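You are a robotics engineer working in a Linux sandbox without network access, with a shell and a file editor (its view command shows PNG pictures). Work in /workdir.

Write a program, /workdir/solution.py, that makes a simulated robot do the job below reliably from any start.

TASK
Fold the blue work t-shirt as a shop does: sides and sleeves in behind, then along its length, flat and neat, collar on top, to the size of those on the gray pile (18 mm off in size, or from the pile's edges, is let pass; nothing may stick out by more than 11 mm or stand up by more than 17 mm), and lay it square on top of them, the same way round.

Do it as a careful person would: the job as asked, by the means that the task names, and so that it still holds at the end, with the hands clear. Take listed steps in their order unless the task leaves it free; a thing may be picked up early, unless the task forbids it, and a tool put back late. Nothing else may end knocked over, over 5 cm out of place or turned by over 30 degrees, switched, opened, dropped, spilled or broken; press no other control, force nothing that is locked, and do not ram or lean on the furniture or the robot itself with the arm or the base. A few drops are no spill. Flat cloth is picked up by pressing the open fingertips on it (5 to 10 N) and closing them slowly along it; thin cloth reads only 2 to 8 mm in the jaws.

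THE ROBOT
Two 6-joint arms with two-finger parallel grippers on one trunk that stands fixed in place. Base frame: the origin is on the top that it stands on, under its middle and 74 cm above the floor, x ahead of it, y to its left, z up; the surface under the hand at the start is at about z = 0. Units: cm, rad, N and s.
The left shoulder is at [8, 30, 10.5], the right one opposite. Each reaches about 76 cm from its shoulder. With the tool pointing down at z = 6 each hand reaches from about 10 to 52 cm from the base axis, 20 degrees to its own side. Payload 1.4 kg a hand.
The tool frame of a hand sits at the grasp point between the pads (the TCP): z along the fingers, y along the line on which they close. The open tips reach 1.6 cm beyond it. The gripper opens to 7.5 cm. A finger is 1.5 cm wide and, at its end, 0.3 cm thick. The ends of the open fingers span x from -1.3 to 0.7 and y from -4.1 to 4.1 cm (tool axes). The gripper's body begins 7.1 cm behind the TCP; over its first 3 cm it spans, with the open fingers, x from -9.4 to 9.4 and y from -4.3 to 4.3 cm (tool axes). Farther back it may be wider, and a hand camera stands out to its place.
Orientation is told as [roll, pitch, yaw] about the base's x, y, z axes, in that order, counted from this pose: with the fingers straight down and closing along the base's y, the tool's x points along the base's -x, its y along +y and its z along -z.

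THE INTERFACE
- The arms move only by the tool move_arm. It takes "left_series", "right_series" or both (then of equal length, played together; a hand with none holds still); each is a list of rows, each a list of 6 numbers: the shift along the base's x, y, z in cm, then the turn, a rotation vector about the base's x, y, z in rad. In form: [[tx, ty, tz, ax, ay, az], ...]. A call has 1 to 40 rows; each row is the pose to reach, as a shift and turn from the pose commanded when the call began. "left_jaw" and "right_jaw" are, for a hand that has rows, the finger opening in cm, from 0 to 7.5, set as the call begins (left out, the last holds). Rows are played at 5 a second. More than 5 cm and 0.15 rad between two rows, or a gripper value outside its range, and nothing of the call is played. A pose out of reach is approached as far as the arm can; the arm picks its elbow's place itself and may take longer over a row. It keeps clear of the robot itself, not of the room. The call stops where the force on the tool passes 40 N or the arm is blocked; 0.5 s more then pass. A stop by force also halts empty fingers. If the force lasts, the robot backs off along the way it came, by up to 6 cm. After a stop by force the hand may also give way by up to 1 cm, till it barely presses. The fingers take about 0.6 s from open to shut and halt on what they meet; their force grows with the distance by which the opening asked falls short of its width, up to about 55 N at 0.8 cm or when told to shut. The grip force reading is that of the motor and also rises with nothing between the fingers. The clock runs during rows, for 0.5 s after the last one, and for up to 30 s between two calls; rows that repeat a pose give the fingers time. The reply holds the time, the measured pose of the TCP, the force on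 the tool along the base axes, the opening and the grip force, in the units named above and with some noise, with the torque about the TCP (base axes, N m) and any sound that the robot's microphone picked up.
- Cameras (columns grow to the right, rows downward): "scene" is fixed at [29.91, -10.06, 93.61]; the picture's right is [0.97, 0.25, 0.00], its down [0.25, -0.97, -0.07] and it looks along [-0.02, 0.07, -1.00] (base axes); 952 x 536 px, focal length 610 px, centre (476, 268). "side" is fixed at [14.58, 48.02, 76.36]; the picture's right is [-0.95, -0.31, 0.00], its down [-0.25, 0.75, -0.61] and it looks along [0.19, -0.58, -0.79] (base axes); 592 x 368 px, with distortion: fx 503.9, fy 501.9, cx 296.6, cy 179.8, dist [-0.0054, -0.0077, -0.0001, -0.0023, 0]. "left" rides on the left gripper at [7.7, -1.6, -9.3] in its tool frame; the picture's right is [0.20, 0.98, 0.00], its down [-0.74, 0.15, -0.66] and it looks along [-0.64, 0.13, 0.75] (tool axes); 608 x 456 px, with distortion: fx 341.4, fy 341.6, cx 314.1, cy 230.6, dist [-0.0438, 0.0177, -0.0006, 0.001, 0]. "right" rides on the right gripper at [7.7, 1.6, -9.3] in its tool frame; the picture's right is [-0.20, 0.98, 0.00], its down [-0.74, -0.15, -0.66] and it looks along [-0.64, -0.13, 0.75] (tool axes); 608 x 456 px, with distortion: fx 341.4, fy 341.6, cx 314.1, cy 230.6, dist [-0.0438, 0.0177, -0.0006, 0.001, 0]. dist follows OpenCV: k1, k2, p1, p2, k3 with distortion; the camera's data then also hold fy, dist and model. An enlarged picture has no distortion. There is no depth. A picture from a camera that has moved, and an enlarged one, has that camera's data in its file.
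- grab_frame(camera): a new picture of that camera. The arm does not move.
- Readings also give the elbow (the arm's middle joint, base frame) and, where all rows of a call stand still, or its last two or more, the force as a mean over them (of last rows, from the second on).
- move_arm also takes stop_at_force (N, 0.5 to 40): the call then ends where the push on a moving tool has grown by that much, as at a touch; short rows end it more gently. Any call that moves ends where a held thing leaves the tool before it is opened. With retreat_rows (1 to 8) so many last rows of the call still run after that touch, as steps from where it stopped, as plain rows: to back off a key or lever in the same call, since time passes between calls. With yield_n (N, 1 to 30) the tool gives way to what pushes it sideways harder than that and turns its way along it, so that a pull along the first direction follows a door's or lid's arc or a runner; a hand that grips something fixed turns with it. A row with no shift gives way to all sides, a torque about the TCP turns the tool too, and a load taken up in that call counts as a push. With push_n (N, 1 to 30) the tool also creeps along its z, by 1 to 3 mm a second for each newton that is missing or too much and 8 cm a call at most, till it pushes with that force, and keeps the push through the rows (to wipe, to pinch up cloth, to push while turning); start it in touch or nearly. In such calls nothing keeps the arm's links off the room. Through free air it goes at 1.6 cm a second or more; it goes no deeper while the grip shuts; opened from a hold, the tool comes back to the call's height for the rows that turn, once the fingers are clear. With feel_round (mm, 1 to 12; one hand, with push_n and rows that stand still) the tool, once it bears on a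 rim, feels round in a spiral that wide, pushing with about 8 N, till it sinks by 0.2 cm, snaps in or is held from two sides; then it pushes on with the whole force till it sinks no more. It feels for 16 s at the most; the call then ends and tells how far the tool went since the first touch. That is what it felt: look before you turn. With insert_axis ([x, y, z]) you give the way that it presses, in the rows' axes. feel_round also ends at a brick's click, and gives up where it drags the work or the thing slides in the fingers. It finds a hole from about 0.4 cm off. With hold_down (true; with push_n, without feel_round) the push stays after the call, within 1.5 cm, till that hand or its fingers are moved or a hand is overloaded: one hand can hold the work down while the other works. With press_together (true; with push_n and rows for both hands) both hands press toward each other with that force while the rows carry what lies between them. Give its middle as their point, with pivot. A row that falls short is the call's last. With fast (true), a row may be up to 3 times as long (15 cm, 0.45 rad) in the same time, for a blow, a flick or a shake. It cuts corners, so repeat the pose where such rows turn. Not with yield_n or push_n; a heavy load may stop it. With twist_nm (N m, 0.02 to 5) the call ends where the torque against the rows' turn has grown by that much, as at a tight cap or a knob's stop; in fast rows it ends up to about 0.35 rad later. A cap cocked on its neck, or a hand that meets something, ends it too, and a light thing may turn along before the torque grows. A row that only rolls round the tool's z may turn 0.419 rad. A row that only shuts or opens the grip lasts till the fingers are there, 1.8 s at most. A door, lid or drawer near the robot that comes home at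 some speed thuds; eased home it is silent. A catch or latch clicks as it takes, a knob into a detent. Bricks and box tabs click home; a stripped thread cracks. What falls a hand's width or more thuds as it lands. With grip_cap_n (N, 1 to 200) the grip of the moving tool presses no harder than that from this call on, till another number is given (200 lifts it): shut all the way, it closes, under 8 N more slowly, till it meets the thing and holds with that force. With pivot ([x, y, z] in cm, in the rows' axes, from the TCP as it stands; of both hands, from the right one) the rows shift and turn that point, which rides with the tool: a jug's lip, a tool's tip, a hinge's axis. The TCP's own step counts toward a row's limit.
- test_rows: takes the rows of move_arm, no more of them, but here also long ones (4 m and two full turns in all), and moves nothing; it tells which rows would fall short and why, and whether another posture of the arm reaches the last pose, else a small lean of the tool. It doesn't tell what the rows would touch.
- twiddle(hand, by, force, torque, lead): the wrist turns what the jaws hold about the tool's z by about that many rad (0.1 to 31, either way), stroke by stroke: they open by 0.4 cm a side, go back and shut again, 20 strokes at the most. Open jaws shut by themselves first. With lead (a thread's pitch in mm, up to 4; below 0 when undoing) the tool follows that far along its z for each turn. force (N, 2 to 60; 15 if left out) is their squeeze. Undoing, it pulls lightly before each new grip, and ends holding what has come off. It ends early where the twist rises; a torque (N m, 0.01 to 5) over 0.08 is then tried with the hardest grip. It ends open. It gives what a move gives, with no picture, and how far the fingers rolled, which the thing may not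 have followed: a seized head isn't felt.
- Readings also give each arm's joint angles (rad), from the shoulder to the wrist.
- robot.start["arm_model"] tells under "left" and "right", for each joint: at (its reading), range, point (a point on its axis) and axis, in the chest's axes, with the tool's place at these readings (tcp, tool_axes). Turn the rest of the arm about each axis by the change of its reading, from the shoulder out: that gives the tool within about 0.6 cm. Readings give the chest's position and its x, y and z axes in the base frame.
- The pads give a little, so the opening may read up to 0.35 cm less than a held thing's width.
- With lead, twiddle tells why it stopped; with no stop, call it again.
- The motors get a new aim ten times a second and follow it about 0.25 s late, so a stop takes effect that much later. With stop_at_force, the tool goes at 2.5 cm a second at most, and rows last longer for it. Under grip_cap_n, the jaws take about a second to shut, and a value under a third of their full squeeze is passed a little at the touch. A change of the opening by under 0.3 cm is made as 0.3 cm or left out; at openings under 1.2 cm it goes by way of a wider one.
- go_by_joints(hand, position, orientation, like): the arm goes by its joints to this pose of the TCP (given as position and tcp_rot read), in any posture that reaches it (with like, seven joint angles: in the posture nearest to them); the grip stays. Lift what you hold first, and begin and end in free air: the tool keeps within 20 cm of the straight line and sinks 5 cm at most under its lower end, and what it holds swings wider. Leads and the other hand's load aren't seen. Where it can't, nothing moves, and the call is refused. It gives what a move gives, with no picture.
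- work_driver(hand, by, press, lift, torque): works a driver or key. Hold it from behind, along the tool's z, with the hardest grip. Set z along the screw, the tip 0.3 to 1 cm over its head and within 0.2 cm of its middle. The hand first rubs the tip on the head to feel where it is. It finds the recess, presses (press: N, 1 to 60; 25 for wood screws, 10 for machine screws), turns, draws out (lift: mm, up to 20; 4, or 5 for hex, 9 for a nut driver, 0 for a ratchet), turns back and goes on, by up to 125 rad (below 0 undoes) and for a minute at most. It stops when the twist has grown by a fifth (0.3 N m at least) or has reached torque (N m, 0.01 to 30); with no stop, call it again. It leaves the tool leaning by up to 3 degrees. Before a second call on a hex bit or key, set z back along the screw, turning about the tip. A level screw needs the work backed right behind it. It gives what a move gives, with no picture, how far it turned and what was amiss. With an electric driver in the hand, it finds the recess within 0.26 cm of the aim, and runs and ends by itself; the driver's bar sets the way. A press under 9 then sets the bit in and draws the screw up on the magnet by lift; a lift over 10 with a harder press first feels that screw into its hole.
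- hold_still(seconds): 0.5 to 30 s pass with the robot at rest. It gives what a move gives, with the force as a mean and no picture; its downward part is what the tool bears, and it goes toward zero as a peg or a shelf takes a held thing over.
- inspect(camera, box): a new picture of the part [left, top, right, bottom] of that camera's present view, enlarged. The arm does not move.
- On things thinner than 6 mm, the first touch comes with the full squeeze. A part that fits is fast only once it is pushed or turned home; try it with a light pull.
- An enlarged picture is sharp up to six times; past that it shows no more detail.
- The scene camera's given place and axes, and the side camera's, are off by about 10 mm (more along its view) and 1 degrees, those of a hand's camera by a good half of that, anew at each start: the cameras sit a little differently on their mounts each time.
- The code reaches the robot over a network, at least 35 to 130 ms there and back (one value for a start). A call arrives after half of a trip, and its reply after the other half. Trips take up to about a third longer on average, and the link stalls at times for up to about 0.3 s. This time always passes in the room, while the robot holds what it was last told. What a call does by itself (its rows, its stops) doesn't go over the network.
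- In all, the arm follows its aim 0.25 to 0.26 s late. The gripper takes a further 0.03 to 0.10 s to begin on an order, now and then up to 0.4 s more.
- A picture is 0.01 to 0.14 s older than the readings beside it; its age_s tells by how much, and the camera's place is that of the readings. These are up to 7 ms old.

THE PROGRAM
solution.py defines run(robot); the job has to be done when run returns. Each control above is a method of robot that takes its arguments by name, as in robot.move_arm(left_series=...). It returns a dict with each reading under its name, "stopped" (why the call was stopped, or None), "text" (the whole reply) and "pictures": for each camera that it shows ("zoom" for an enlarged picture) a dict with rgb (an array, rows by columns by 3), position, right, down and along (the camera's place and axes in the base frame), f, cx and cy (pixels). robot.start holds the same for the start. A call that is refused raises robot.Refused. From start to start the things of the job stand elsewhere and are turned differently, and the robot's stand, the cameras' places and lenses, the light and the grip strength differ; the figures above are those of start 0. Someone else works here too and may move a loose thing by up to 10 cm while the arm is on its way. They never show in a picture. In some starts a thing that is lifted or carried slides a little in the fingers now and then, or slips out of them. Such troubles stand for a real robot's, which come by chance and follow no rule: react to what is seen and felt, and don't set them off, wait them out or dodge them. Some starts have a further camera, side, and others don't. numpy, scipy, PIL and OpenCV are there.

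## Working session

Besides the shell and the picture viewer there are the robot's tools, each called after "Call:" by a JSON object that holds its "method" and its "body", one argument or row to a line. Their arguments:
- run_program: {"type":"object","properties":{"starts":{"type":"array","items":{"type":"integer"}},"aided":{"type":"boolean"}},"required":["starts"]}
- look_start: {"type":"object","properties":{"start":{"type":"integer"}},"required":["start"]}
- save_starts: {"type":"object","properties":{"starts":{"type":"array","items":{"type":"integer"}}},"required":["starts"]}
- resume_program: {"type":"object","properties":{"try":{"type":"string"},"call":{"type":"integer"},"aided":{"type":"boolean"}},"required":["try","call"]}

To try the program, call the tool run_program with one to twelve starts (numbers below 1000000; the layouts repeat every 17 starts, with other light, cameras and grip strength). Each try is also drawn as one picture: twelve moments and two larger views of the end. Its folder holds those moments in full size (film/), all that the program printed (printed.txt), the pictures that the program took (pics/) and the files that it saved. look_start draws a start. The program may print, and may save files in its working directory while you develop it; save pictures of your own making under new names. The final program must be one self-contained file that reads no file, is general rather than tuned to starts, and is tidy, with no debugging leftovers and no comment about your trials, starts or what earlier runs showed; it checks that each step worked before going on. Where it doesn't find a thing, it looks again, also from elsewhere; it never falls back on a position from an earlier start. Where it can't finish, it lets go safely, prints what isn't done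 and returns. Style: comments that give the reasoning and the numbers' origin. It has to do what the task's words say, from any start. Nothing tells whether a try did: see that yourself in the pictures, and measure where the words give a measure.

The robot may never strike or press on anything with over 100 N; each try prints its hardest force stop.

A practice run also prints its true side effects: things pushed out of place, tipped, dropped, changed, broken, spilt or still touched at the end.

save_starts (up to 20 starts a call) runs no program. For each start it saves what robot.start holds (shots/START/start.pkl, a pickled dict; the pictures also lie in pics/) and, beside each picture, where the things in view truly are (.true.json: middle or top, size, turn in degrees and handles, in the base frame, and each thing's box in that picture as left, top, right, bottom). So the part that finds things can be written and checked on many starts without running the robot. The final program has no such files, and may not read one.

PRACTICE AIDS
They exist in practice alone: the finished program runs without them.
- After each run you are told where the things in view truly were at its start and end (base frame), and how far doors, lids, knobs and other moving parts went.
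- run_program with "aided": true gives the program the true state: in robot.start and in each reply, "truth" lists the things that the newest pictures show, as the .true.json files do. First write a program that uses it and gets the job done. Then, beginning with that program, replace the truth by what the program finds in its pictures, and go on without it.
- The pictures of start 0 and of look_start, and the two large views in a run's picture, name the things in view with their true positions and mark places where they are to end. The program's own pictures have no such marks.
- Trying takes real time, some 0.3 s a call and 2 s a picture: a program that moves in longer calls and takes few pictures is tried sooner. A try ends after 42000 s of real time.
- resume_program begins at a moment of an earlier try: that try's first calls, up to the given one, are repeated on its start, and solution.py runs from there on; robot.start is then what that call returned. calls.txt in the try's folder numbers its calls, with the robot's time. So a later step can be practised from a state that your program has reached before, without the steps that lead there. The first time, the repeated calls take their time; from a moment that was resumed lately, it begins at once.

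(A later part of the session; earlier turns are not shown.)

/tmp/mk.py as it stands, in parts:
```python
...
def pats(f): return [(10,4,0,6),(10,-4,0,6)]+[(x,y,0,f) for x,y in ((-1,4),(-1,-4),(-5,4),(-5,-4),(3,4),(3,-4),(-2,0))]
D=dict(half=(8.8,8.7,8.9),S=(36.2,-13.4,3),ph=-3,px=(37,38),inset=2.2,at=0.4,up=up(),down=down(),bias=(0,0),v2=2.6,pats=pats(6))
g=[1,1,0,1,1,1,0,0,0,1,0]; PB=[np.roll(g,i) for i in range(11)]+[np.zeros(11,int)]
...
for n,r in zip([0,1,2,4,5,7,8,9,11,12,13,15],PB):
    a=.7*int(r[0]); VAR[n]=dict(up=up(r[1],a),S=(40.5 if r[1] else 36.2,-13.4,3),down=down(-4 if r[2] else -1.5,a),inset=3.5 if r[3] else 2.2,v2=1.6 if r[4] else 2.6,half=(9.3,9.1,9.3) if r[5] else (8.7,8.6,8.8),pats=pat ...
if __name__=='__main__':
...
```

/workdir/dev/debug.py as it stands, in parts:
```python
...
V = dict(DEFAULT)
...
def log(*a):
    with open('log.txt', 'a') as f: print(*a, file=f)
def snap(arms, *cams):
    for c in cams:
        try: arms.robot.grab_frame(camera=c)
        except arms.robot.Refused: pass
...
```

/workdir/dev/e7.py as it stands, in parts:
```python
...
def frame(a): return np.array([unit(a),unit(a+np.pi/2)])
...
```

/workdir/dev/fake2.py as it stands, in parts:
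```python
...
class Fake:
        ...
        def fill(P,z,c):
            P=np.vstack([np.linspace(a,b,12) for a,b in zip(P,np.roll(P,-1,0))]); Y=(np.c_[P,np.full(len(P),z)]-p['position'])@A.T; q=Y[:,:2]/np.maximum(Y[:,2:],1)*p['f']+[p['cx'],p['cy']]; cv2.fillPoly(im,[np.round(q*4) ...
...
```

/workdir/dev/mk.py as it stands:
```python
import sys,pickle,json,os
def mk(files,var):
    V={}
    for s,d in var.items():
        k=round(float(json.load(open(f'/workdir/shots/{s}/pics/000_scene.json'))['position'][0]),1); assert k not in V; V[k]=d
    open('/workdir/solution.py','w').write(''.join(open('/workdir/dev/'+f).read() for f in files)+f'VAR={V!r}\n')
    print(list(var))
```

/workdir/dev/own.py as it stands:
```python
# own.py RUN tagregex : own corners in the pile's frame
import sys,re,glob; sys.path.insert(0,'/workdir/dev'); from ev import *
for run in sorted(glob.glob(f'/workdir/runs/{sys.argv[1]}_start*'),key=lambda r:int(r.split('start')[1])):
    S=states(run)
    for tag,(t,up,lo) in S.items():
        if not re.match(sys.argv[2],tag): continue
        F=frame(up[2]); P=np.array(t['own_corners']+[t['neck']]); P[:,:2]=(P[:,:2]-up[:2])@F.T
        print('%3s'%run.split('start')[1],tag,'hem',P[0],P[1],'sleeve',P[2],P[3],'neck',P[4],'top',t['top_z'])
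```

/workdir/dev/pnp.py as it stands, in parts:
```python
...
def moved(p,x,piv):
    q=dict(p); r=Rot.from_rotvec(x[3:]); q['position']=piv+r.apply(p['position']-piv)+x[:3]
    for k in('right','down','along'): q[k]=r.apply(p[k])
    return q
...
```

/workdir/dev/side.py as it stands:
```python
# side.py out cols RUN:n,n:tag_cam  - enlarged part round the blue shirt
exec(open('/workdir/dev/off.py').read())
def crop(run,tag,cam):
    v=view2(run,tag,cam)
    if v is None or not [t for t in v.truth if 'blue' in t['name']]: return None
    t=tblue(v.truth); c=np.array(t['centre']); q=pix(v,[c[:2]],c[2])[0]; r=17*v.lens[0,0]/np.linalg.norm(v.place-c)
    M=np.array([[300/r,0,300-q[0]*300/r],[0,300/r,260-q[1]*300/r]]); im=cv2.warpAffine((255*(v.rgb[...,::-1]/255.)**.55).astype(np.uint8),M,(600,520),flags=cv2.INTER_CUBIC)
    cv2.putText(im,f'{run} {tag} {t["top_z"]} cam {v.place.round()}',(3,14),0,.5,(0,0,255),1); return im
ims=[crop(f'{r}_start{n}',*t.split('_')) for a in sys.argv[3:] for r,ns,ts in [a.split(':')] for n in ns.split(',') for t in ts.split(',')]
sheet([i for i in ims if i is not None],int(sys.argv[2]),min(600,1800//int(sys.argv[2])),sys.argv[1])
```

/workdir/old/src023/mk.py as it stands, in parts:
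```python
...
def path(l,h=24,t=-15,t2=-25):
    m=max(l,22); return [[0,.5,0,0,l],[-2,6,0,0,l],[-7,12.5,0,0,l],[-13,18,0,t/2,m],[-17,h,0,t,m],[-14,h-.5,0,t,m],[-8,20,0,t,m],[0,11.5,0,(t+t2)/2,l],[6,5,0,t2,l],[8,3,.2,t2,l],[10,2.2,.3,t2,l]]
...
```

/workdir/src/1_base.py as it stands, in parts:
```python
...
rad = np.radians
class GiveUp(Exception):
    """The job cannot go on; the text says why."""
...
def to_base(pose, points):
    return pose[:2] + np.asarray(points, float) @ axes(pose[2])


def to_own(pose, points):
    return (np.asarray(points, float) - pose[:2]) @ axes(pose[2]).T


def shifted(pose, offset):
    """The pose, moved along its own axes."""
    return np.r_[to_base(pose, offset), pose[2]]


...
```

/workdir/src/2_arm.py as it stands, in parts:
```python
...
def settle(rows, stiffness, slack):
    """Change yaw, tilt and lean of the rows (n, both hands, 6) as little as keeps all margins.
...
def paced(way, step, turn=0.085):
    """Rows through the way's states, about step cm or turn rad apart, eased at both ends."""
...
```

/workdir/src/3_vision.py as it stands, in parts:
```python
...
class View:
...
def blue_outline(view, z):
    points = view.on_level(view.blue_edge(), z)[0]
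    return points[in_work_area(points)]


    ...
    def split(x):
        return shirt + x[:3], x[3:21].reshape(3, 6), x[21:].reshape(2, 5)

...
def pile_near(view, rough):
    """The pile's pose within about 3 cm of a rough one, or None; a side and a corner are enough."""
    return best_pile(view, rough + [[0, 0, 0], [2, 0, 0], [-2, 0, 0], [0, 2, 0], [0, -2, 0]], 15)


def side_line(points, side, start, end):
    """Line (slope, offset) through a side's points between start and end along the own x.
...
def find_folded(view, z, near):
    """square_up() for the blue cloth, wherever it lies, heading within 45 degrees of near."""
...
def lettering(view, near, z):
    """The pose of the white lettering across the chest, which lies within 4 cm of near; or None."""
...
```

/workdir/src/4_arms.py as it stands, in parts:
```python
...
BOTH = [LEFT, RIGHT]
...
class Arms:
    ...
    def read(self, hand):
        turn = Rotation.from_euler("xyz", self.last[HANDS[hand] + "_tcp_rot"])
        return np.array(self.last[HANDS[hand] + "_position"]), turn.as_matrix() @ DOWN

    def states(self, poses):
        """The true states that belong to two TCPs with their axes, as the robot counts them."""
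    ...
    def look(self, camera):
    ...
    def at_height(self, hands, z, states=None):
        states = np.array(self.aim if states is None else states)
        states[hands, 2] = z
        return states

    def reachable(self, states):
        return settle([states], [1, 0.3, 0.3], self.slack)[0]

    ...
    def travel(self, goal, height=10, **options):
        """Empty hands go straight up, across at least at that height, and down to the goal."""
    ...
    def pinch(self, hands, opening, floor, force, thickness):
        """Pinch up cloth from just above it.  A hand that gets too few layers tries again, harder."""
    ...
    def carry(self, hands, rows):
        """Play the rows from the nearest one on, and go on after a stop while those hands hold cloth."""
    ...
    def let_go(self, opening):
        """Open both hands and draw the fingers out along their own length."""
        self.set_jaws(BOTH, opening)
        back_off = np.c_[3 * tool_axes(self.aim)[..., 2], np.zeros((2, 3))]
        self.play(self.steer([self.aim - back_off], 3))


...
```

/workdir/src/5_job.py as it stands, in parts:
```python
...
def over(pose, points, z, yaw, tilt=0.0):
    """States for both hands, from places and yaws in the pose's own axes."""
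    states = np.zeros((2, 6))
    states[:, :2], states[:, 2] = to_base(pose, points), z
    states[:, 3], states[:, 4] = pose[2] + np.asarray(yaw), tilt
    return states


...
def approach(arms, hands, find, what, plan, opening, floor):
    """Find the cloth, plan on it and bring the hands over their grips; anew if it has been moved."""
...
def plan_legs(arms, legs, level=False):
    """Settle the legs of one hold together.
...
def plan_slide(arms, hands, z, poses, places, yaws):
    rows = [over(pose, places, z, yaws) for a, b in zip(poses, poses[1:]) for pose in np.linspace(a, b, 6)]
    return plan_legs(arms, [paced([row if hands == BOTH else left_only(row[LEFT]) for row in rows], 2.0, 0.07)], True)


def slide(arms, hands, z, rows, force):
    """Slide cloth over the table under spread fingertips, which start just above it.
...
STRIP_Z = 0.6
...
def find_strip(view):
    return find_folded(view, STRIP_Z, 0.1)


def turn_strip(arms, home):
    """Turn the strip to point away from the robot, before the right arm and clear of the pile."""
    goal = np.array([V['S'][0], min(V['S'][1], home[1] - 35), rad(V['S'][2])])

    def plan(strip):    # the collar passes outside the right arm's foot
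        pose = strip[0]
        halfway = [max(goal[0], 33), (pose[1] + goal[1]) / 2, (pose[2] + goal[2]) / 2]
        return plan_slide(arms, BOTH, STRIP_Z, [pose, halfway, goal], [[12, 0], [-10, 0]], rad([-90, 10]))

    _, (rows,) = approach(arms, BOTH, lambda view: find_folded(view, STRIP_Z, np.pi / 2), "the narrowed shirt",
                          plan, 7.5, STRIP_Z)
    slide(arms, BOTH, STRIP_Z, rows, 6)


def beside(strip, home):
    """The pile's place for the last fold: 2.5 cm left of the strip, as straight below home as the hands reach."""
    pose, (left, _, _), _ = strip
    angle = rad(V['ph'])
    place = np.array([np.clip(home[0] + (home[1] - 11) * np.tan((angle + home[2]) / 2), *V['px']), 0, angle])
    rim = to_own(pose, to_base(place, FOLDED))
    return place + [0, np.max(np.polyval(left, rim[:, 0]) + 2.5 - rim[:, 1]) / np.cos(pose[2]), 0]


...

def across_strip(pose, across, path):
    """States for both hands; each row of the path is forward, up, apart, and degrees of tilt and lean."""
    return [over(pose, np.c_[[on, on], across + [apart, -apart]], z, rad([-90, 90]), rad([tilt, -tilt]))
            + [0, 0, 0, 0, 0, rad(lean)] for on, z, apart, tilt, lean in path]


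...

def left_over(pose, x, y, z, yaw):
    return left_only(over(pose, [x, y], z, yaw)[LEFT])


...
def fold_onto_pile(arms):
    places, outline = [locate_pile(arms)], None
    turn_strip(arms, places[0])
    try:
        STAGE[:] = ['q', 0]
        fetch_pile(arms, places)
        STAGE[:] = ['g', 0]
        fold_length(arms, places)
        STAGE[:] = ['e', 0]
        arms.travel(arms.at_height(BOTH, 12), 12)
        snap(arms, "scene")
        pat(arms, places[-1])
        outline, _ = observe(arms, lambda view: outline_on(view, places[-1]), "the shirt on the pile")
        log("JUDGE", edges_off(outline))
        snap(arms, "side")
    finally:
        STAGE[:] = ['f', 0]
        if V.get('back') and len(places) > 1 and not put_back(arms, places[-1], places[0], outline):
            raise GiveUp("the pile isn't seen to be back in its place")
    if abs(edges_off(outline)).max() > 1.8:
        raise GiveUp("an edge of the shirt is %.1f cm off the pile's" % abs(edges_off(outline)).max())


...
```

View /tmp/a.png

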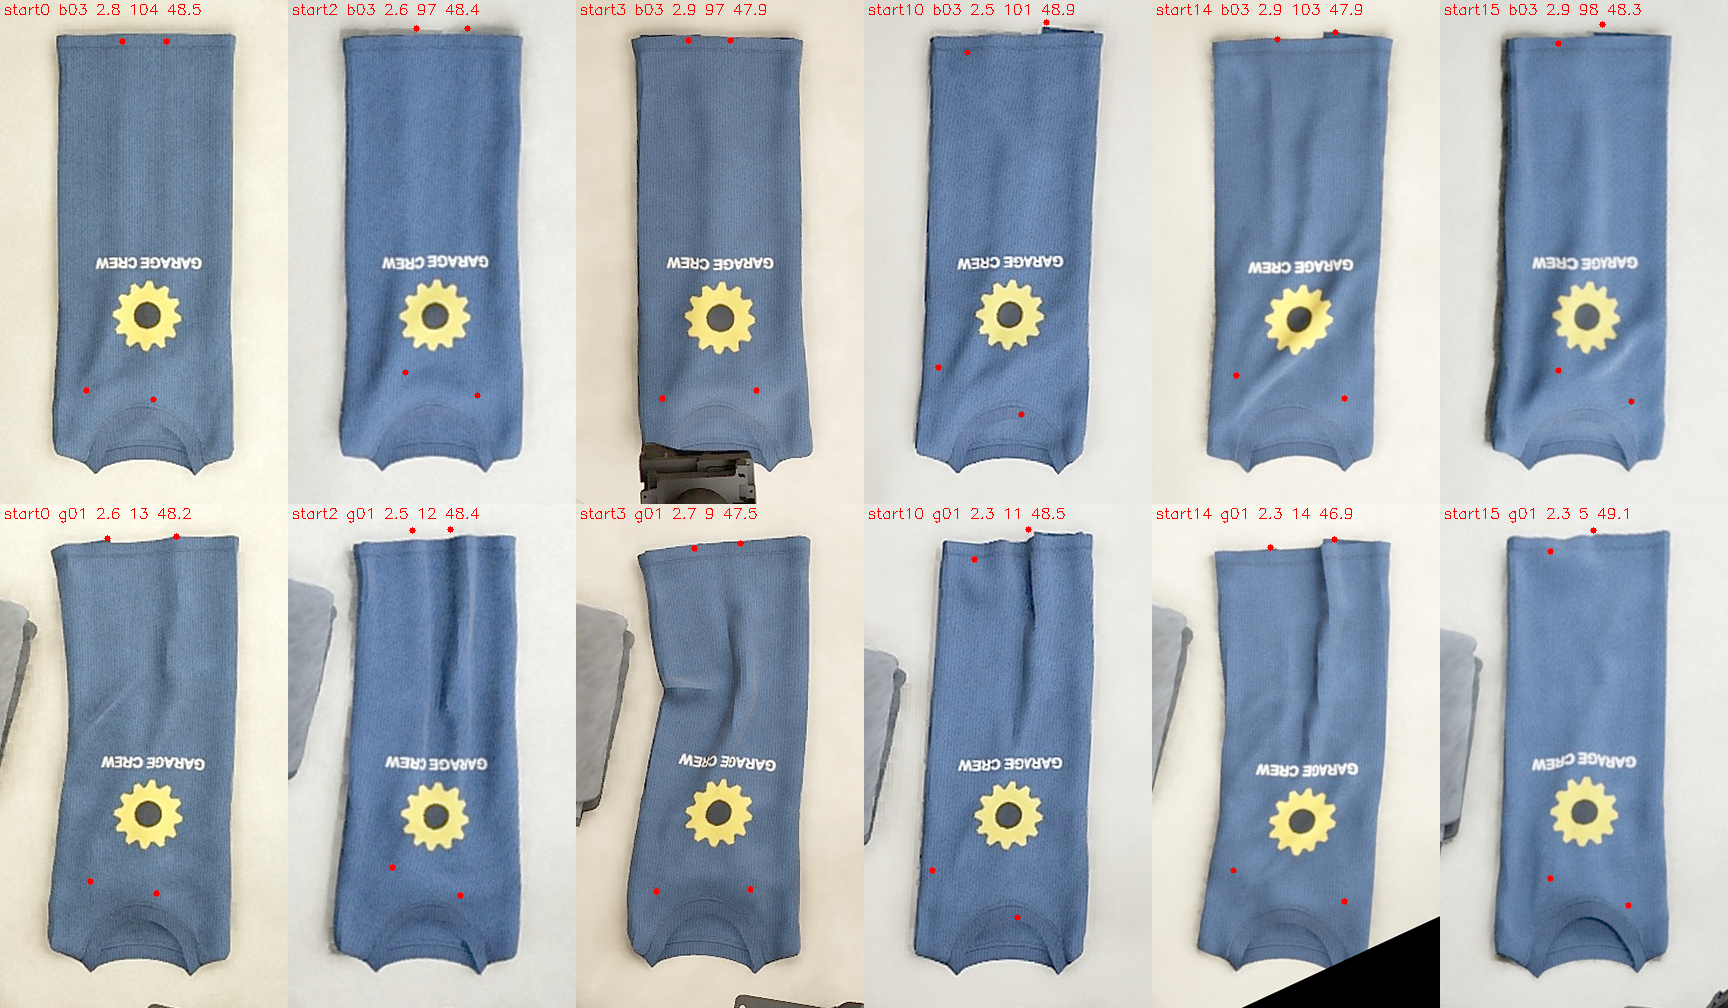

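```bash
cd /workdir; python3 dev/own.py 028 'z01'; cat > /tmp/s1.py <<'E'
import sys,re,glob; sys.path.insert(0,'/workdir/dev'); from ev import *
for run in sorted(glob.glob(f'/workdir/runs/{sys.argv[1]}_start*'),key=lambda r:int(r.split('start')[1])):
    S=states(run); out=[]
    for tag in sys.argv[2].split(','):
        t,up,lo=S[tag]; P=np.array(t['own_corners']); n=np.array(t['neck']); c=np.array(t['centre']); a=np.arctan2(*(c-n)[1::-1]) if tag in('b03','g01') else up[2]
        Q=P-n; Q[:,:2]=Q[:,:2]@frame(a).T; out+=[tag,Q[2],Q[3],t['top_z']]
    print('%3s'%run.split('start')[1],*out)
E
python3 /tmp/s1.py 028 g01,g03,z01; timeout 100 python3 dev/side.py /tmp/a.png 4 028:0,1,2,3,4,5,6,8,10,14,15,16:e07_side
```

```text
  0 z01 hem [-12.2  -3.9   4.6] [-9.4  9.5  4.7] sleeve [-7.1 -1.2  4.6] [-4.6  3.1  4.9] neck [-11.9  -0.5   4.5] top 7.6
  1 z01 hem [-11.4  -2.6   4.4] [-9.6  7.4  4.9] sleeve [-8.1  0.3  5.3] [-4.4  4.7  5.3] neck [-11.7   1.7   4.2] top 7.7
  2 z01 hem [-11.1 -10.7   3.7] [-9.5  8.3  6.2] sleeve [-8.8 -0.1  5.3] [-7.4  0.7  4.7] neck [-12.1  -0.3   3.8] top 8.2
  3 z01 hem [-6.8 -3.9  4.5] [-10.6   7.6   4.7] sleeve [-6.4 -1.7  6.9] [-6.0  4.3  5.7] neck [-9.6  3.0  4.7] top 8.5
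  4 z01 hem [-9.8 -3.0  4.9] [-10.9   5.4   4.6] sleeve [-5.4 -5.1  5.9] [-5.0  3.9  5.8] neck [-11.3  -1.0   4.3] top 7.7
  5 z01 hem [-9.1 -4.8  6.7] [-10.4   7.5   6.0] sleeve [-7.1 -2.7  5.6] [-5.8  2.8  4.6] neck [-11.6  -0.1   4.3] top 7.8
  6 z01 hem [-10.3  -8.0   4.9] [-8.8  4.4  5.2] sleeve [-8.0 -4.0  5.7] [-4.2  2.3  6.3] neck [-11.6   0.7   4.3] top 8.1
  8 z01 hem [-11.4  -6.0   4.5] [-8.1  5.1  4.7] sleeve [-7.5 -2.8  5.8] [-4.6  0.2  5.9] neck [-11.6  -1.2   4.3] top 8.1
 10 z01 hem [-11.6  -7.6   5.4] [-8.5  3.9  4.8] sleeve [-6.9 -1.1  5.3] [-5.0  2.4  6.0] neck [-10.5  -1.1   4.6] top 8.0
 14 z01 hem [-9.5 -6.5  4.6] [-6.3  8.5  4.6] sleeve [-8.0 -0.1  4.2] [-5.7  1.9  4.7] neck [-11.9  -2.4   4.2] top 8.1
 15 z01 hem [-11.8  -7.4   4.2] [-10.1   6.1   5.6] sleeve [-8.8 -1.7  4.7] [-6.2  3.0  5.2] neck [-11.9  -0.6   4.1] top 7.3
 16 z01 hem [-12.7  -5.3   4.4] [-9.8  4.9  5.0] sleeve [-7.7 -2.3  5.8] [-5.7  5.2  6.1] neck [-11.7   0.6   4.2] top 7.6
  0 g01 [ 7.3 -0.7  0.3] [ 8.5  6.7  0.0] 2.6 g03 [ 2.6 -2.4  6.0] [ 2.5  3.2  5.1] 30.2 z01 [ 4.8 -0.7  0.1] [ 7.3  3.5  0.4] 7.6
  1 g01 [ 8.3 -4.4  0.3] [ 8.3  4.6 -0.1] 2.4 g03 [ 2.1 -3.9  4.5] [ 2.2  2.1  5.9] 31.5 z01 [ 3.7 -1.4  1.1] [ 7.3  3.0  1.1] 7.7
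  2 g01 [ 6.3 -3.9  0.5] [ 9.2  3.7 -0.1] 2.5 g03 [ 1.0 -1.6  4.9] [ 2.4  1.7  4.3] 30.7 z01 [ 3.3  0.2  1.5] [ 4.7  1.1  0.9] 8.2
  3 g01 [ 7.9 -4.1  0.5] [ 6.7  6.3 -0.1] 2.7 g03 [ 2.9 -6.1  5.3] [ 1.9  0.0  3.0] 31.0 z01 [ 3.2 -4.7  2.2] [ 3.6  1.3  1.0] 8.5
  4 g01 [ 7.8 -4.4  0.3] [ 8.2  6.4  0.7] 2.6 g03 [ 1.3 -3.5  6.0] [ 1.6  4.8  5.4] 30.8 z01 [ 5.8 -4.1  1.6] [ 6.2  4.9  1.5] 7.7
  5 g01 [ 6.6 -2.8  0.8] [10.3  2.7 -0.1] 2.7 g03 [ 1.7 -3.4  5.5] [ 3.4 -0.0  4.7] 30.5 z01 [ 4.5 -2.6  1.3] [ 5.8  2.9  0.3] 7.8
  6 g01 [ 6.7 -6.3  0.3] [10.0  4.5 -0.1] 2.6 g03 [ 1.7 -4.9  4.7] [ 3.0  2.7  6.6] 29.6 z01 [ 3.5 -4.7  1.4] [ 7.4  1.6  2.0] 8.1
  8 g01 [ 6.0 -3.2  0.8] [ 9.1  2.4 -0.1] 2.4 g03 [ 0.3 -2.5  5.3] [ 4.4  0.5  4.7] 30.1 z01 [ 4.0 -1.6  1.5] [ 7.0  1.4  1.6] 8.1
 10 g01 [ 4.6 -1.0  0.4] [10.1  8.3 -0.1] 2.3 g03 [ 0.9 -1.5  4.5] [ 2.2  3.3  4.7] 29.7 z01 [ 3.5  0.0  0.7] [ 5.5  3.5  1.4] 8.0
 14 g01 [ 6.9 -6.0  0.3] [ 9.6  6.5  0.1] 2.3 g03 [ 0.8 -1.5  3.9] [ 1.7  2.5  4.7] 31.9 z01 [ 3.9  2.4  0.0] [ 6.1  4.3  0.5] 8.1
 15 g01 [ 5.5 -5.1  0.7] [ 8.8  3.4 -0.1] 2.3 g03 [ 1.6 -1.6  3.5] [ 2.5  3.8  4.8] 30.2 z01 [ 3.0 -1.1  0.6] [ 5.7  3.6  1.1] 7.3
 16 g01 [ 6.1 -3.9  0.3] [ 9.3  6.1 -0.1] 2.4 g03 [ 2.1 -4.2  5.2] [ 2.1  3.2  5.1] 30.0 z01 [ 4.1 -2.9  1.6] [ 6.0  4.6  1.9] 7.6
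```

View /tmp/a.png

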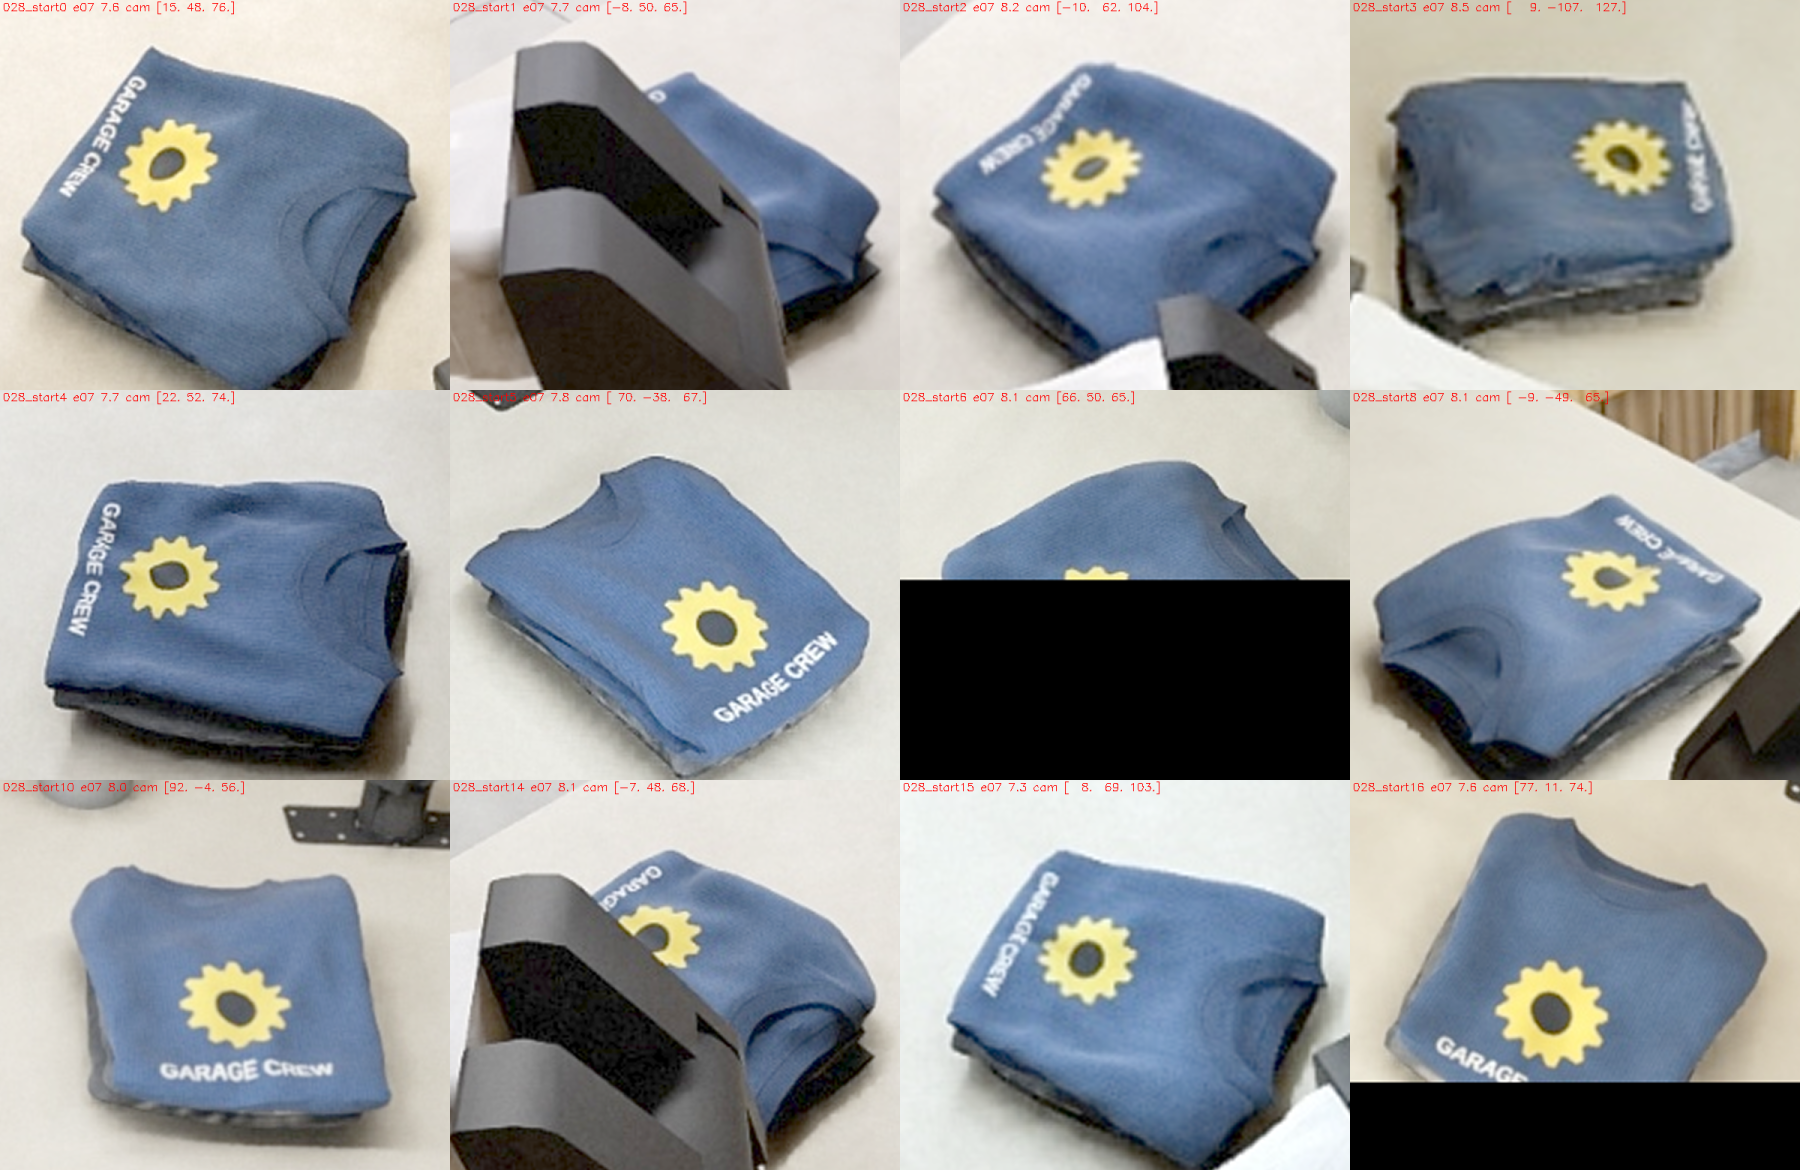

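```bash
cd /workdir; cat dev/fake2.py; cat /tmp/l1.py; cat /tmp/lay.py | head -20; python3 /tmp/lay.py 2>&1 | head -20
```

```text
# dry run of solution.py: perfect arms, a made-up cloth, drawn pictures
import sys,pickle,json,os,copy,time,glob,numpy as np,cv2,importlib.util
from scipy.spatial.transform import Rotation as Rot
class Fake:
    class Refused(Exception): pass
    def __init__(s,n,m):
        s.m=m; s.start=pickle.load(open(f'/workdir/shots/{n}/start.pkl','rb')); s.o={k:copy.deepcopy(v) for k,v in s.start.items() if k!='pictures'}; s.o['text']=''; s.o['stopped']=None; s.start['pictures'].pop('side',None)
        T=sum([json.load(open(f))['things'] for f in sorted(glob.glob(f'/workdir/shots/{n}/pics/000_*.true.json'))],[])
        c=np.array([t for t in T if 'blue' in t['name']][0]['own_corners'])[:,:2]; f=m.heading(c[0]-c[1])+np.pi/2; s.pose=np.r_[(c[0]+c[1])/2-48.15*m.unit(f),f]
        t=[t for t in T if 'gray' in t['name'] and t['centre'][2]>2][0]; s.pile=np.r_[t['centre'][:2],np.radians(t['yaw']-90)]; s.poly=m.SHIRT.copy(); s.stage=0
    def tip(s,h): R=Rot.from_euler('xyz',s.o[h+'_tcp_rot']).as_matrix()@s.m.DOWN; return np.array(s.o[h+'_position'])+1.7*R[:,2],R
    def move_arm(s,**a):
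        o,m=s.o,s.m; was=o['left_gripper_width']; l0,R0=s.tip('left'); r0=s.tip('right')[0]
        for h in ('left','right'):
            r=np.vstack([np.zeros(6),a[h+'_series']]); n=len(r)-1; assert 0<n<=40; k=3 if a.get('fast') else 1
            assert np.linalg.norm(np.diff(r[:,:3],axis=0),axis=1).max()<5*k
            Q=Rot.from_rotvec(r[:,3:]); assert (Q[1:]*Q[:-1].inv()).magnitude().max()<.15*k
            o[h+'_position']=list(np.array(o[h+'_position'])+r[-1,:3]); o[h+'_tcp_rot']=list((Q[-1]*Rot.from_euler('xyz',o[h+'_tcp_rot'])).as_euler('xyz'))
            if h+'_jaw' in a: o[h+'_gripper_width']=max(a[h+'_jaw'],.7 if s.tip(h)[0][2]<4.5 else 0)
        l,r=s.tip('left')[0][:2],s.tip('right')[0][:2]; now=o['left_gripper_width']
        st=m.STAGE[0]; low=s.tip('left')[0][2]<1
        onp=st=='q' and np.linalg.norm(l0[:2]-s.pile[:2])<16 and s.tip('left')[0][2]<4.6 and l0[2]<4.6 and n>2 and np.linalg.norm(l-l0[:2])>1
        if now>7 and low and l0[2]<1 and n>2 and st=='c':
            f=s.pose[2]+m.wrap(m.heading(l-r)-m.heading(l0[:2]-r0[:2])); s.pose=np.r_[l-m.to_own(s.pose,l0[:2])@m.axes(f),f]
        if onp:
            d=a['left_series'][-1][5]; s.pile=np.r_[l-m.to_own(s.pile,l0[:2])@m.axes(s.pile[2]+.93*d),s.pile[2]+.93*d]
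        if st=='f' and now>7 and n>3 and l0[2]<6 and 4<s.tip('left')[0][2]<7:
            R=s.tip('left')[1]; f=m.heading(R[:2,1]); rel=np.r_[m.to_own(s.pile,s.pose[:2]),s.pose[2]-s.pile[2]]; own=m.to_own(s.pile,l0[:2]); s.pile=np.r_[l-(own+[.5,.8])@m.axes(f),f]; s.pose=np.r_[m.to_base(s.pile,rel[:2]),f+rel[2]]
        if was!=.7 and now==.7: s.own=m.to_own(s.pose,[l,r])
        if was==.7 and now>1 and s.stage<3:
            f=m.wrap(m.heading(l-r)-m.heading(s.own[0]-s.own[1])); s.pose=np.r_[l-(s.own[0]-[2.5*(st=='g'),0])@m.axes(f),f]
            if st=='a': s.poly[:,1]=np.maximum(s.poly[:,1],-9.4)
            if st=='b': s.poly[:,1]=np.minimum(s.poly[:,1],9.4); s.stage=1
            if st=='g': s.poly[:,0]=np.minimum(s.poly[:,0],22.5); s.stage=3
        o['t']+=n*.2+.6; return dict(o)
    def grab_frame(s,camera):
        if camera=='side': raise s.Refused()
        m=s.m; s.o['t']+=.13; p=dict(s.start['pictures'][camera]); H,W=p['rgb'].shape[:2]; p.pop('dist',None); p['fy']=p['f']
        if camera!='scene':
            t,R=s.tip(camera); y=1 if camera=='right' else -1; p['position']=t+R@[7.7,1.6*y,-11]
            p['right'],p['down'],p['along']=(R@Rot.from_matrix(np.array([[-.2*y,.98,0],[-.74,-.15*y,-.66],[-.64,-.13*y,.75]]).T).as_matrix()).T
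        im=np.full((H,W,3),200,np.uint8); A=np.array([p['right'],p['down'],p['along']])
        def fill(P,z,c):
            P=np.vstack([np.linspace(a,b,12) for a,b in zip(P,np.roll(P,-1,0))]); Y=(np.c_[P,np.full(len(P),z)]-p['position'])@A.T; q=Y[:,:2]/np.maximum(Y[:,2:],1)*p['f']+[p['cx'],p['cy']]; cv2.fillPoly(im,[np.round(q*4).astype(np.int32)],c,8,2)
        ring=3.8*m.unit(np.arange(0,6.3,.5)); low=np.r_[m.to_base(s.pile,m.LOWER_SHIRT[:2]),s.pile[2]+m.LOWER_SHIRT[2]]
        for q,z in ((low,.5),(low,1.5),(s.pile,2.7),(s.pile,3.6)): fill(m.to_base(q,m.FOLDED),z,(90,90,90))
        fill(m.to_base(s.pile,m.PILE_GEAR+ring),4.1,(230,200,40)); z=5.3 if np.linalg.norm(m.to_base(s.pose,[10,0])-s.pile[:2])<9 else .3+.3*s.stage
        fill(m.to_base(s.pose,s.poly),z,(40,70,130)); fill(m.to_base(s.pose,ring+[16.3,0]),z,(230,200,40))
        if camera!='scene': x=317 if camera=='left' else 311; cv2.fillPoly(im,[np.array([[x-4,190],[x+4,190],[x+92,456],[x-92,456]])],(15,15,15))
        p['rgb']=im; return dict(s.o,pictures={camera:p})
for n in sys.argv[1:]:
    os.makedirs(f'/tmp/f{n}',exist_ok=True); os.chdir(f'/tmp/f{n}'); os.system('rm -f *'); open('log.txt','w')
    sp=importlib.util.spec_from_file_location('sol','/workdir/solution.py'); m=importlib.util.module_from_spec(sp); sp.loader.exec_module(m)
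    t=time.process_time(); f=Fake(n,m); m.run(f); print(n,'t',round(f.o['t']),'cpu',round(time.process_time()-t,1),*['\n    '+l.strip()[:150] for l in open('log.txt') if '!!' in l or l.startswith('MOVED')]+[l.strip() for l in open('log.txt') if l.startswith(('JUDGE','BACK','BESIDE','AGAIN'))])
exec(open('/workdir/dev/off.py').read())
sys.path.insert(0,'/workdir/dev'); from ev import states
R=[]
for run in sorted(glob.glob('/workdir/runs/02[78]_start*')):
    run=run.split('/')[-1]; v=view2(run,'a01','scene'); sh=find_spread_shirt(v); l0=lettering(v,shifted(sh,[22.5,0]),.3)
    v=view2(run,'b03','scene'); st=find_folded(v,.6,np.pi/2); l1=lettering(v,st[0],.8)
    v=view2(run,'g01','scene'); st2=find_folded(v,.6,.1); l2=lettering(v,st2[0],.8); out=[run,'spread',diff(l0,sh),'strip',diff(l1,st[0]),'turned',diff(l2,st2[0])]
    if run[:3]=='028':
        t,up,lo=states('/workdir/runs/'+run)['e01']; n=to_own(up,t['neck'][:2]); O=to_own(up,np.array(t['own_corners'])[:2,:2]); out+=['neck',n,'hem y %.1f dx %.1f'%(O[:,1].mean(),O[1,0]-O[0,0])]; R.append([*diff(l2,st2[0]),*n,O[:,1].mean(),O[1,0]-O[0,0],O[:,0].mean()])
    print(*out)
print(np.corrcoef(np.array(R).T)[:3,3:])
exec(open('/workdir/dev/off.py').read())
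for n in range(17):
    T=truth0(n); s=tshirt(T); p=tpile(T); v=view0(n)
    print(n,'shirt',s[:2],'%.0f'%np.degrees(s[2]),'pile',p[:2],'%.0f'%np.degrees(p[2]),'cam',v.place,[ (t['name'][:14],t['centre'][:2]) for t in {t['name']:t for t in T if 'shirt' not in t['name']}.values()])
0 shirt [ 41.54 -30.51] 106 pile [43.9 37.5] -10 cam [ 29.91 -10.06  93.61] [('white wash tub', [7.0, -56.0])]
1 shirt [ 41.02 -29.76] 109 pile [43.7 41.5] 19 cam [ 6.06 -8.49 91.22] [('white wash tub', [7.0, -56.0])]
2 shirt [ 41.54 -32.32] 99 pile [48.3 37.5] 7 cam [34.05 17.81 91.91] [('white wash tub', [7.0, -56.0])]
3 shirt [ 38.72 -53.35] 102 pile [42.9 24.5] -14 cam [22.83 -6.17 96.11] []
4 shirt [ 42.16 -33.57] 104 pile [45.8 37.7] -7 cam [ 3.72 -9.79 90.32] [('white wash tub', [7.0, -56.0])]
5 shirt [ 42.07 -30.63] 106 pile [41.1 38.7] 12 cam [21.78 16.41 92.5 ] [('white wash tub', [7.0, -56.0])]
6 shirt [ 39.06 -52.99] 98 pile [37.7 22.2] -21 cam [15.06 13.59 94.23] []
7 shirt [ 42.27 -33.62] 99 pile [44.1 41. ] 19 cam [13.96  4.09 93.32] [('white wash tub', [7.0, -56.0])]
8 shirt [ 40.67 -29.15] 100 pile [44.6 41.4] 28 cam [24.39 -5.7  94.17] [('white wash tub', [7.0, -56.0])]
9 shirt [ 41.5  -30.61] 107 pile [39.1 40.1] -6 cam [ 29.3  -18.01  91.71] [('white wash tub', [7.0, -56.0])]
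10 shirt [ 42.   -33.32] 102 pile [36.2 38.5] -22 cam [30.97 -8.54 93.65] []
11 shirt [ 41.11 -31.95] 109 pile [45.2 38.1] 0 cam [ 9.97 -6.43 92.61] [('white wash tub', [7.0, -56.0])]
12 shirt [ 42.53 -28.51] 99 pile [41.9 39.7] 15 cam [10.54 14.73 91.25] [('white wash tub', [7.0, -56.0])]
13 shirt [ 40.99 -28.26] 96 pile [45.8 36.9] -7 cam [14.21 -1.55 93.46] [('white wash tub', [7.0, -56.0])]
14 shirt [ 41.22 -30.86] 109 pile [46.9 41. ] -14 cam [34.35 -1.11 93.95] [('white wash tub', [7.0, -56.0])]
15 shirt [ 40.7 -32.6] 97 pile [47.3 43. ] -5 cam [-4.6   1.56 88.04] [('white wash tub', [7.0, -56.0])]
16 shirt [ 40.08 -29.66] 97 pile [42.9 43.2] 26 cam [ 6.53  0.56 91.91] [('white wash tub', [7.0, -56.0])]
```

```bash
cd /workdir; cp -r src old/src028b; python3 - <<'E'
import re
p='src/5_job.py'; s=open(p).read()
a=s.index('def turn_strip'); b=s.index('def beside')
s=s[:a]+'''def turn_strip(arms, home):
    """Turn the strip to point away from the robot, before the right arm and clear of the pile.

    Cloth ahead of the fingers would wrinkle, so each end is led by the edge that goes first.  The
    hem end leaves the left hand's reach halfway, where the hands change ends.
    """
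    goal = np.array([V['S'][0], min(V['S'][1], home[1] - 35), rad(V['S'][2])])
    for before, share, places, yaws in V['turn']:
        def plan(strip):
            return plan_slide(arms, BOTH, STRIP_Z, [strip[0], strip[0] + share * (goal - strip[0])], places, rad(yaws))

        _, (rows,) = approach(arms, BOTH, lambda view: find_folded(view, STRIP_Z, rad(before)), "the narrowed shirt",
                              plan, 7.5, STRIP_Z)
        slide(arms, BOTH, STRIP_Z, rows, V['sf'])


'''+s[b:]
a=s.index('def across_strip'); b=s.index('def left_over')
s=s[:a]+'''def find_fold_line(view):
    """The pose of the strip's middle, where it is to be folded, and its half width there; or None.

    The lettering tells the weave's direction even where the strip lies a little bent.
    """
    strip = find_strip(view)
    if strip is None or strip[2] < 21:
        return None
    letters = lettering(view, strip[0], 0.8)
    log("letters", None if letters is None else np.r_[to_own(strip[0], letters[:2]), np.degrees(letters[2] - strip[0][2])], strip[0], 2 * strip[2])
    line = shifted(strip[0], [0.4, 0]) if letters is None else shifted(letters, [V['at'], 0])
    left, right = (side_line(to_own(line, blue_outline(view, STRIP_Z)), side, -6, 6) for side in (1, -1))
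    if left is None or right is None:
        return None
    return shifted(line, [0, (left[1] + right[1]) / 2]), (left[1] - right[1]) / 2


def across_strip(pose, half_width, path):
    """States for both hands; each row of the path is forward, up, apart, and degrees of tilt and lean."""
    return [over(pose, [[on, side * (half_width - V['inset'] + apart)] for side in (1, -1)], z, rad([-90, 90]),
                 rad([tilt, -tilt])) + [0, 0, 0, 0, 0, rad(lean)] for on, z, apart, tilt, lean in path]


def plan_lift(arms, line, half_width):
    """Lift the strip by its middle until both halves hang free, above the height of the pile."""
    return plan_legs(arms, [paced(across_strip(line, half_width, V['up']), 2.8, 0.12)])


def plan_lay(arms, pile, half_width):
    """Let the hanging ends meet the pile's back edge, and lay both halves forward from there."""
    rows = paced([arms.aim, *across_strip(shifted(pile, V['bias']), half_width, V['down'])], V['v2'], 0.12)
    stiffness = np.tile([3, 0.3, 0.6], (len(rows), 2, 1))
    stiffness[0], stiffness[-4:] = 1e4, 3
    return settle(rows, stiffness, arms.slack)


def fold_length(arms, places):
    """Fold the strip in half, onto the pile."""
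    for _ in range(3):
        (line, half_width), (up,) = approach(arms, BOTH, find_fold_line, "the narrowed shirt",
                                             lambda found: plan_lift(arms, *found), V['open'], STRIP_Z)
        log("strip", line, half_width)
        arms.pinch(BOTH, V['open'], 0.5, 8, 0.3)
        held = arms.carry(BOTH, up)
        if held:
            # The hands hide part of the pile now, so this look only tells whether it has been moved.
            seen = pile_near(arms.look("scene"), places[-1])
            log("AGAIN", None if seen is None else (seen - places[-1]) * [1, 1, 57.3])
            if seen is not None and np.linalg.norm(seen[:2] - places[-1][:2]) > 1.2:
                places.append(seen)
            rows = plan_lay(arms, places[-1], half_width)
            if V.get('split'):
                k = np.linalg.norm((rows[:, :, :2].mean(1) - to_base(places[-1], [V['split'], 0])), axis=1).argmin()
                arms.carry([], rows[:k + 1]); snap(arms, "scene", "side", "left", "right"); rows = rows[k:]
            arms.carry([], rows)
            snap(arms, "scene")
        else:
            arms.carry([], up[::-1])
        arms.let_go(4)
        if held:
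            return
    raise GiveUp("the shirt slips from the fingers")


'''+s[b:]
s=s.replace('''        arms.travel(arms.at_height(BOTH, 12), 12)
        snap(arms, "scene")
''','''        arms.travel(arms.reachable(arms.at_height(BOTH, 12)), 12)
        snap(arms, "scene")
''')
open(p,'w').write(s)
p='/tmp/mk.py'; s=open(p).read()
s=s.replace("at=0.4,","at=1.0,open=6,sf=6,turn=[(90,.5,[[18.5,-5.5],[-14,5.5]],[-100,-80]),(50,1,[[-13,5],[20,-4]],[-90,0])],").replace("S=(36.2,-13.4,3)","S=(36.2,-13.4,5)").replace("-13.4,3),down","-13.4,5),down")
open(p,'w').write(s)
p='dev/fake2.py'; s=open(p).read()
s=s.replace("        if camera!='scene': x=317","        fill(m.to_base(s.pose,[[22,-5.8],[23.2,-5.8],[23.2,5.8],[22,5.8]]),z,(240,240,240)) if s.stage==1 else 0\n        if camera!='scene': x=317")
open(p,'w').write(s)
E
python3 /tmp/mk.py; (timeout 280 python3 dev/fake2.py 0 3 6 2 > /tmp/o1 2>&1 &  timeout 280 python3 dev/fake2.py 1 12 15 7 > /tmp/o2 2>&1; wait); cat /tmp/o1 /tmp/o2; grep -A2 "c slide" /tmp/f3/log.txt | head -30
```

```text
[0, 1, 2, 4, 5, 7, 8, 9, 11, 12, 13, 15] []
Not done: folding the shirt along its length, laying it square on the pile (an edge of the shirt is 1.8 cm off the pile's).
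0 t 185 cpu 7.2 
    [50] c travel<approach<turn_strip n=20 t=80.9 real=4 !! margin -0.31 at 20:6 
    [52] c go<press<slide n=3 t=82.3 real=4 !! margin -0.32 at 2:6 
    [53] c go<press<slide n=1 t=83.1 real=4 !! margin -0.34 at 1:16 
    [54] c slide<turn_strip<fold_onto_pile n=14 t=87.1 real=4 !! margin -0.37 at 0:16 BESIDE [38.    8.94 -0.05] [-0.1  -0.66 -0.31] strip [ 40.45 -13.4    0.09] AGAIN [-0.   0.   0.1] JUDGE [ 0.43 -1.83 -0.93 -0.86]
Done: the folded shirt lies on the pile.
3 t 187 cpu 7.5 
    [51] c travel<approach<turn_strip n=22 t=86.7 real=4 !! margin -0.31 at 22:6 
    [53] c go<press<slide n=3 t=88.1 real=4 !! margin -0.33 at 3:6 
    [54] c go<press<slide n=1 t=88.9 real=4 !! margin -0.33 at 0:6 
    [55] c slide<turn_strip<fold_onto_pile n=13 t=92.3 real=4 !! margin -0.33 at 1:6 BESIDE [38.    9.22 -0.05] [-0.18 -0.75 -0.4 ] strip [ 36.24 -13.49   0.09] AGAIN [ 0.   -0.    0.11] JUDGE [ 0.38 -1.42 -1.03 -1.14]
Done: the folded shirt lies on the pile.
6 t 185 cpu 7.8 
    [50] c travel<approach<turn_strip n=22 t=84.5 real=4 !! margin -0.31 at 22:6 
    [52] c go<press<slide n=3 t=85.9 real=4 !! margin -0.35 at 3:6 
    [53] c go<press<slide n=1 t=86.7 real=4 !! margin -0.35 at 0:6 
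    [54] c slide<turn_strip<fold_onto_pile n=13 t=90.7 real=4 !! margin -0.32 at 3:6 BESIDE [37.    9.11 -0.05] [ 0.05 -0.76 -0.15] strip [ 36.1  -13.52   0.09] AGAIN [ 0.  -0.   0.1] JUDGE [ 0.47 -1.39 -1.23 -0.99]
Not done: folding the shirt along its length, laying it square on the pile (an edge of the shirt is 2.0 cm off the pile's).
2 t 184 cpu 7.9 
    [50] c travel<approach<turn_strip n=20 t=81.3 real=4 !! margin -0.32 at 20:6 
    [52] c go<press<slide n=3 t=82.7 real=4 !! margin -0.33 at 1:6 
    [53] c go<press<slide n=1 t=83.5 real=4 !! margin -0.31 at 1:16 
    [54] c slide<turn_strip<fold_onto_pile n=13 t=87.5 real=4 !! margin -0.32 at 0:16 
    [57] q travel<observe<fetch_pile n=22 t=94.2 real=4 !! margin -0.00 at 15:4 BESIDE [38.    9.21 -0.05] [-0.3  -0.63  0.43] strip [ 36.15 -13.46   0.08] AGAIN [ 0.   -0.    0.07] JUDGE [ 0.49 -1.99 -0.92 -0.55]
Done: the folded shirt lies on the pile.
1 t 186 cpu 7.3 
    [50] c travel<approach<turn_strip n=19 t=80.1 real=4 !! margin -0.30 at 19:6 
    [52] c go<press<slide n=3 t=81.5 real=4 !! margin -0.31 at 1:6 
    [53] c go<press<slide n=1 t=82.3 real=4 !! margin -0.36 at 1:16 
    [54] c slide<turn_strip<fold_onto_pile n=13 t=86.3 real=4 !! margin -0.41 at 0:16 BESIDE [38.    8.89 -0.05] [-0.24 -0.73  0.94] strip [ 40.44 -13.46   0.09] AGAIN [ 0.02 -0.01  0.15] JUDGE [ 0.37 -1.35 -1.36 -1.22]
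Done: the folded shirt lies on the pile.
12 t 179 cpu 7.3 
    [50] c travel<approach<turn_strip n=19 t=79.1 real=4 !! margin -0.19 at 19:6 
    [52] c go<press<slide n=3 t=80.5 real=4 !! margin -0.19 at 0:6 
    [53] c go<press<slide n=1 t=81.3 real=4 !! margin -0.16 at 0:6 
    [54] c slide<turn_strip<fold_onto_pile n=13 t=84.7 real=4 !! margin -0.14 at 0:6 BESIDE [38.    8.87 -0.05] [-0.23 -0.74  0.81] strip [ 40.44 -13.45   0.08] AGAIN [ 0.   -0.01  0.19] JUDGE [ 0.27 -1.43 -1.26 -1.03]
Done: the folded shirt lies on the pile.
15 t 183 cpu 7.7 
    [50] c travel<approach<turn_strip n=20 t=81.7 real=4 !! margin -0.32 at 20:6 
    [52] c go<press<slide n=3 t=83.1 real=4 !! margin -0.35 at 1:6 
    [53] c go<press<slide n=1 t=83.9 real=4 !! margin -0.30 at 0:6 
    [54] c slide<turn_strip<fold_onto_pile n=13 t=87.7 real=4 !! margin -0.32 at 1:16 
    [57] q travel<observe<fetch_pile n=22 t=94.6 real=4 !! margin -0.00 at 15:4 BESIDE [38.    9.28 -0.05] [-0.2  -0.72  0.02] strip [ 36.14 -13.43   0.09] AGAIN None JUDGE [ 0.3  -1.45 -1.37 -0.72]
Done: the folded shirt lies on the pile.
7 t 184 cpu 8.3 
    [50] c travel<approach<turn_strip n=20 t=81.3 real=5 !! margin -0.31 at 20:6 
    [52] c go<press<slide n=3 t=82.7 real=5 !! margin -0.33 at 1:6 
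    [53] c go<press<slide n=1 t=83.5 real=5 !! margin -0.31 at 1:16 
    [54] c slide<turn_strip<fold_onto_pile n=13 t=87.7 real=5 !! margin -0.32 at 0:16 
    [57] q travel<observe<fetch_pile n=22 t=94.4 real=5 !! margin -0.00 at 15:4 BESIDE [38.    9.27 -0.05] [-0.28 -0.75  0.97] strip [ 36.13 -13.42   0.08] AGAIN [ 0.   -0.01  0.09] JUDGE [ 0.42 -1.49 -1.26 -0.95]
[45] c slide<turn_strip<fold_onto_pile n=13 t=70.9 real=4 
     left [ 51.25 -10.41  -3.09] [-48.   0.  32.] err [-0. -0. -0.] F [0.4, -0.1, 0.1] w 7.5
     right [ 22.52 -29.17  -1.32] [-30.   0. -11.] err [-0.  0.  0.] F [0.3, 0.8, 0.4] w 7.5
[47] c slide<turn_strip<fold_onto_pile n=5 t=72.6 real=4 
     left [ 51.25 -10.41   4.6 ] [-48.   2.  35.] err [-0. -0. -0.] F [0.4, -0.1, 0.1] w 7.5
     right [ 22.52 -29.17   4.6 ] [-30.  -0. -11.] err [0. 0. 0.] F [0.3, 0.8, 0.4] w 7.5
--
[55] c slide<turn_strip<fold_onto_pile n=13 t=92.3 real=4 !! margin -0.33 at 1:6
     left [22.81 -9.55 -2.88] [-84.  -0.  40.] err [-0. -0.  0.] F [0.4, -0.1, 0.1] w 7.5
     right [ 56.47 -15.64  -2.83] [ 5.  0. 15.] err [-0.  0.  0.] F [0.3, 0.8, 0.4] w 7.5
[57] c slide<turn_strip<fold_onto_pile n=5 t=94.0 real=4 
     left [22.81 -9.55  4.6 ] [-84.   0.  41.] err [-0. -0.  0.] F [0.4, -0.1, 0.1] w 7.5
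     right [ 56.47 -15.64   4.6 ] [ 5.  4. 17.] err [-0.  0.  0.] F [0.3, 0.8, 0.4] w 7.5
```

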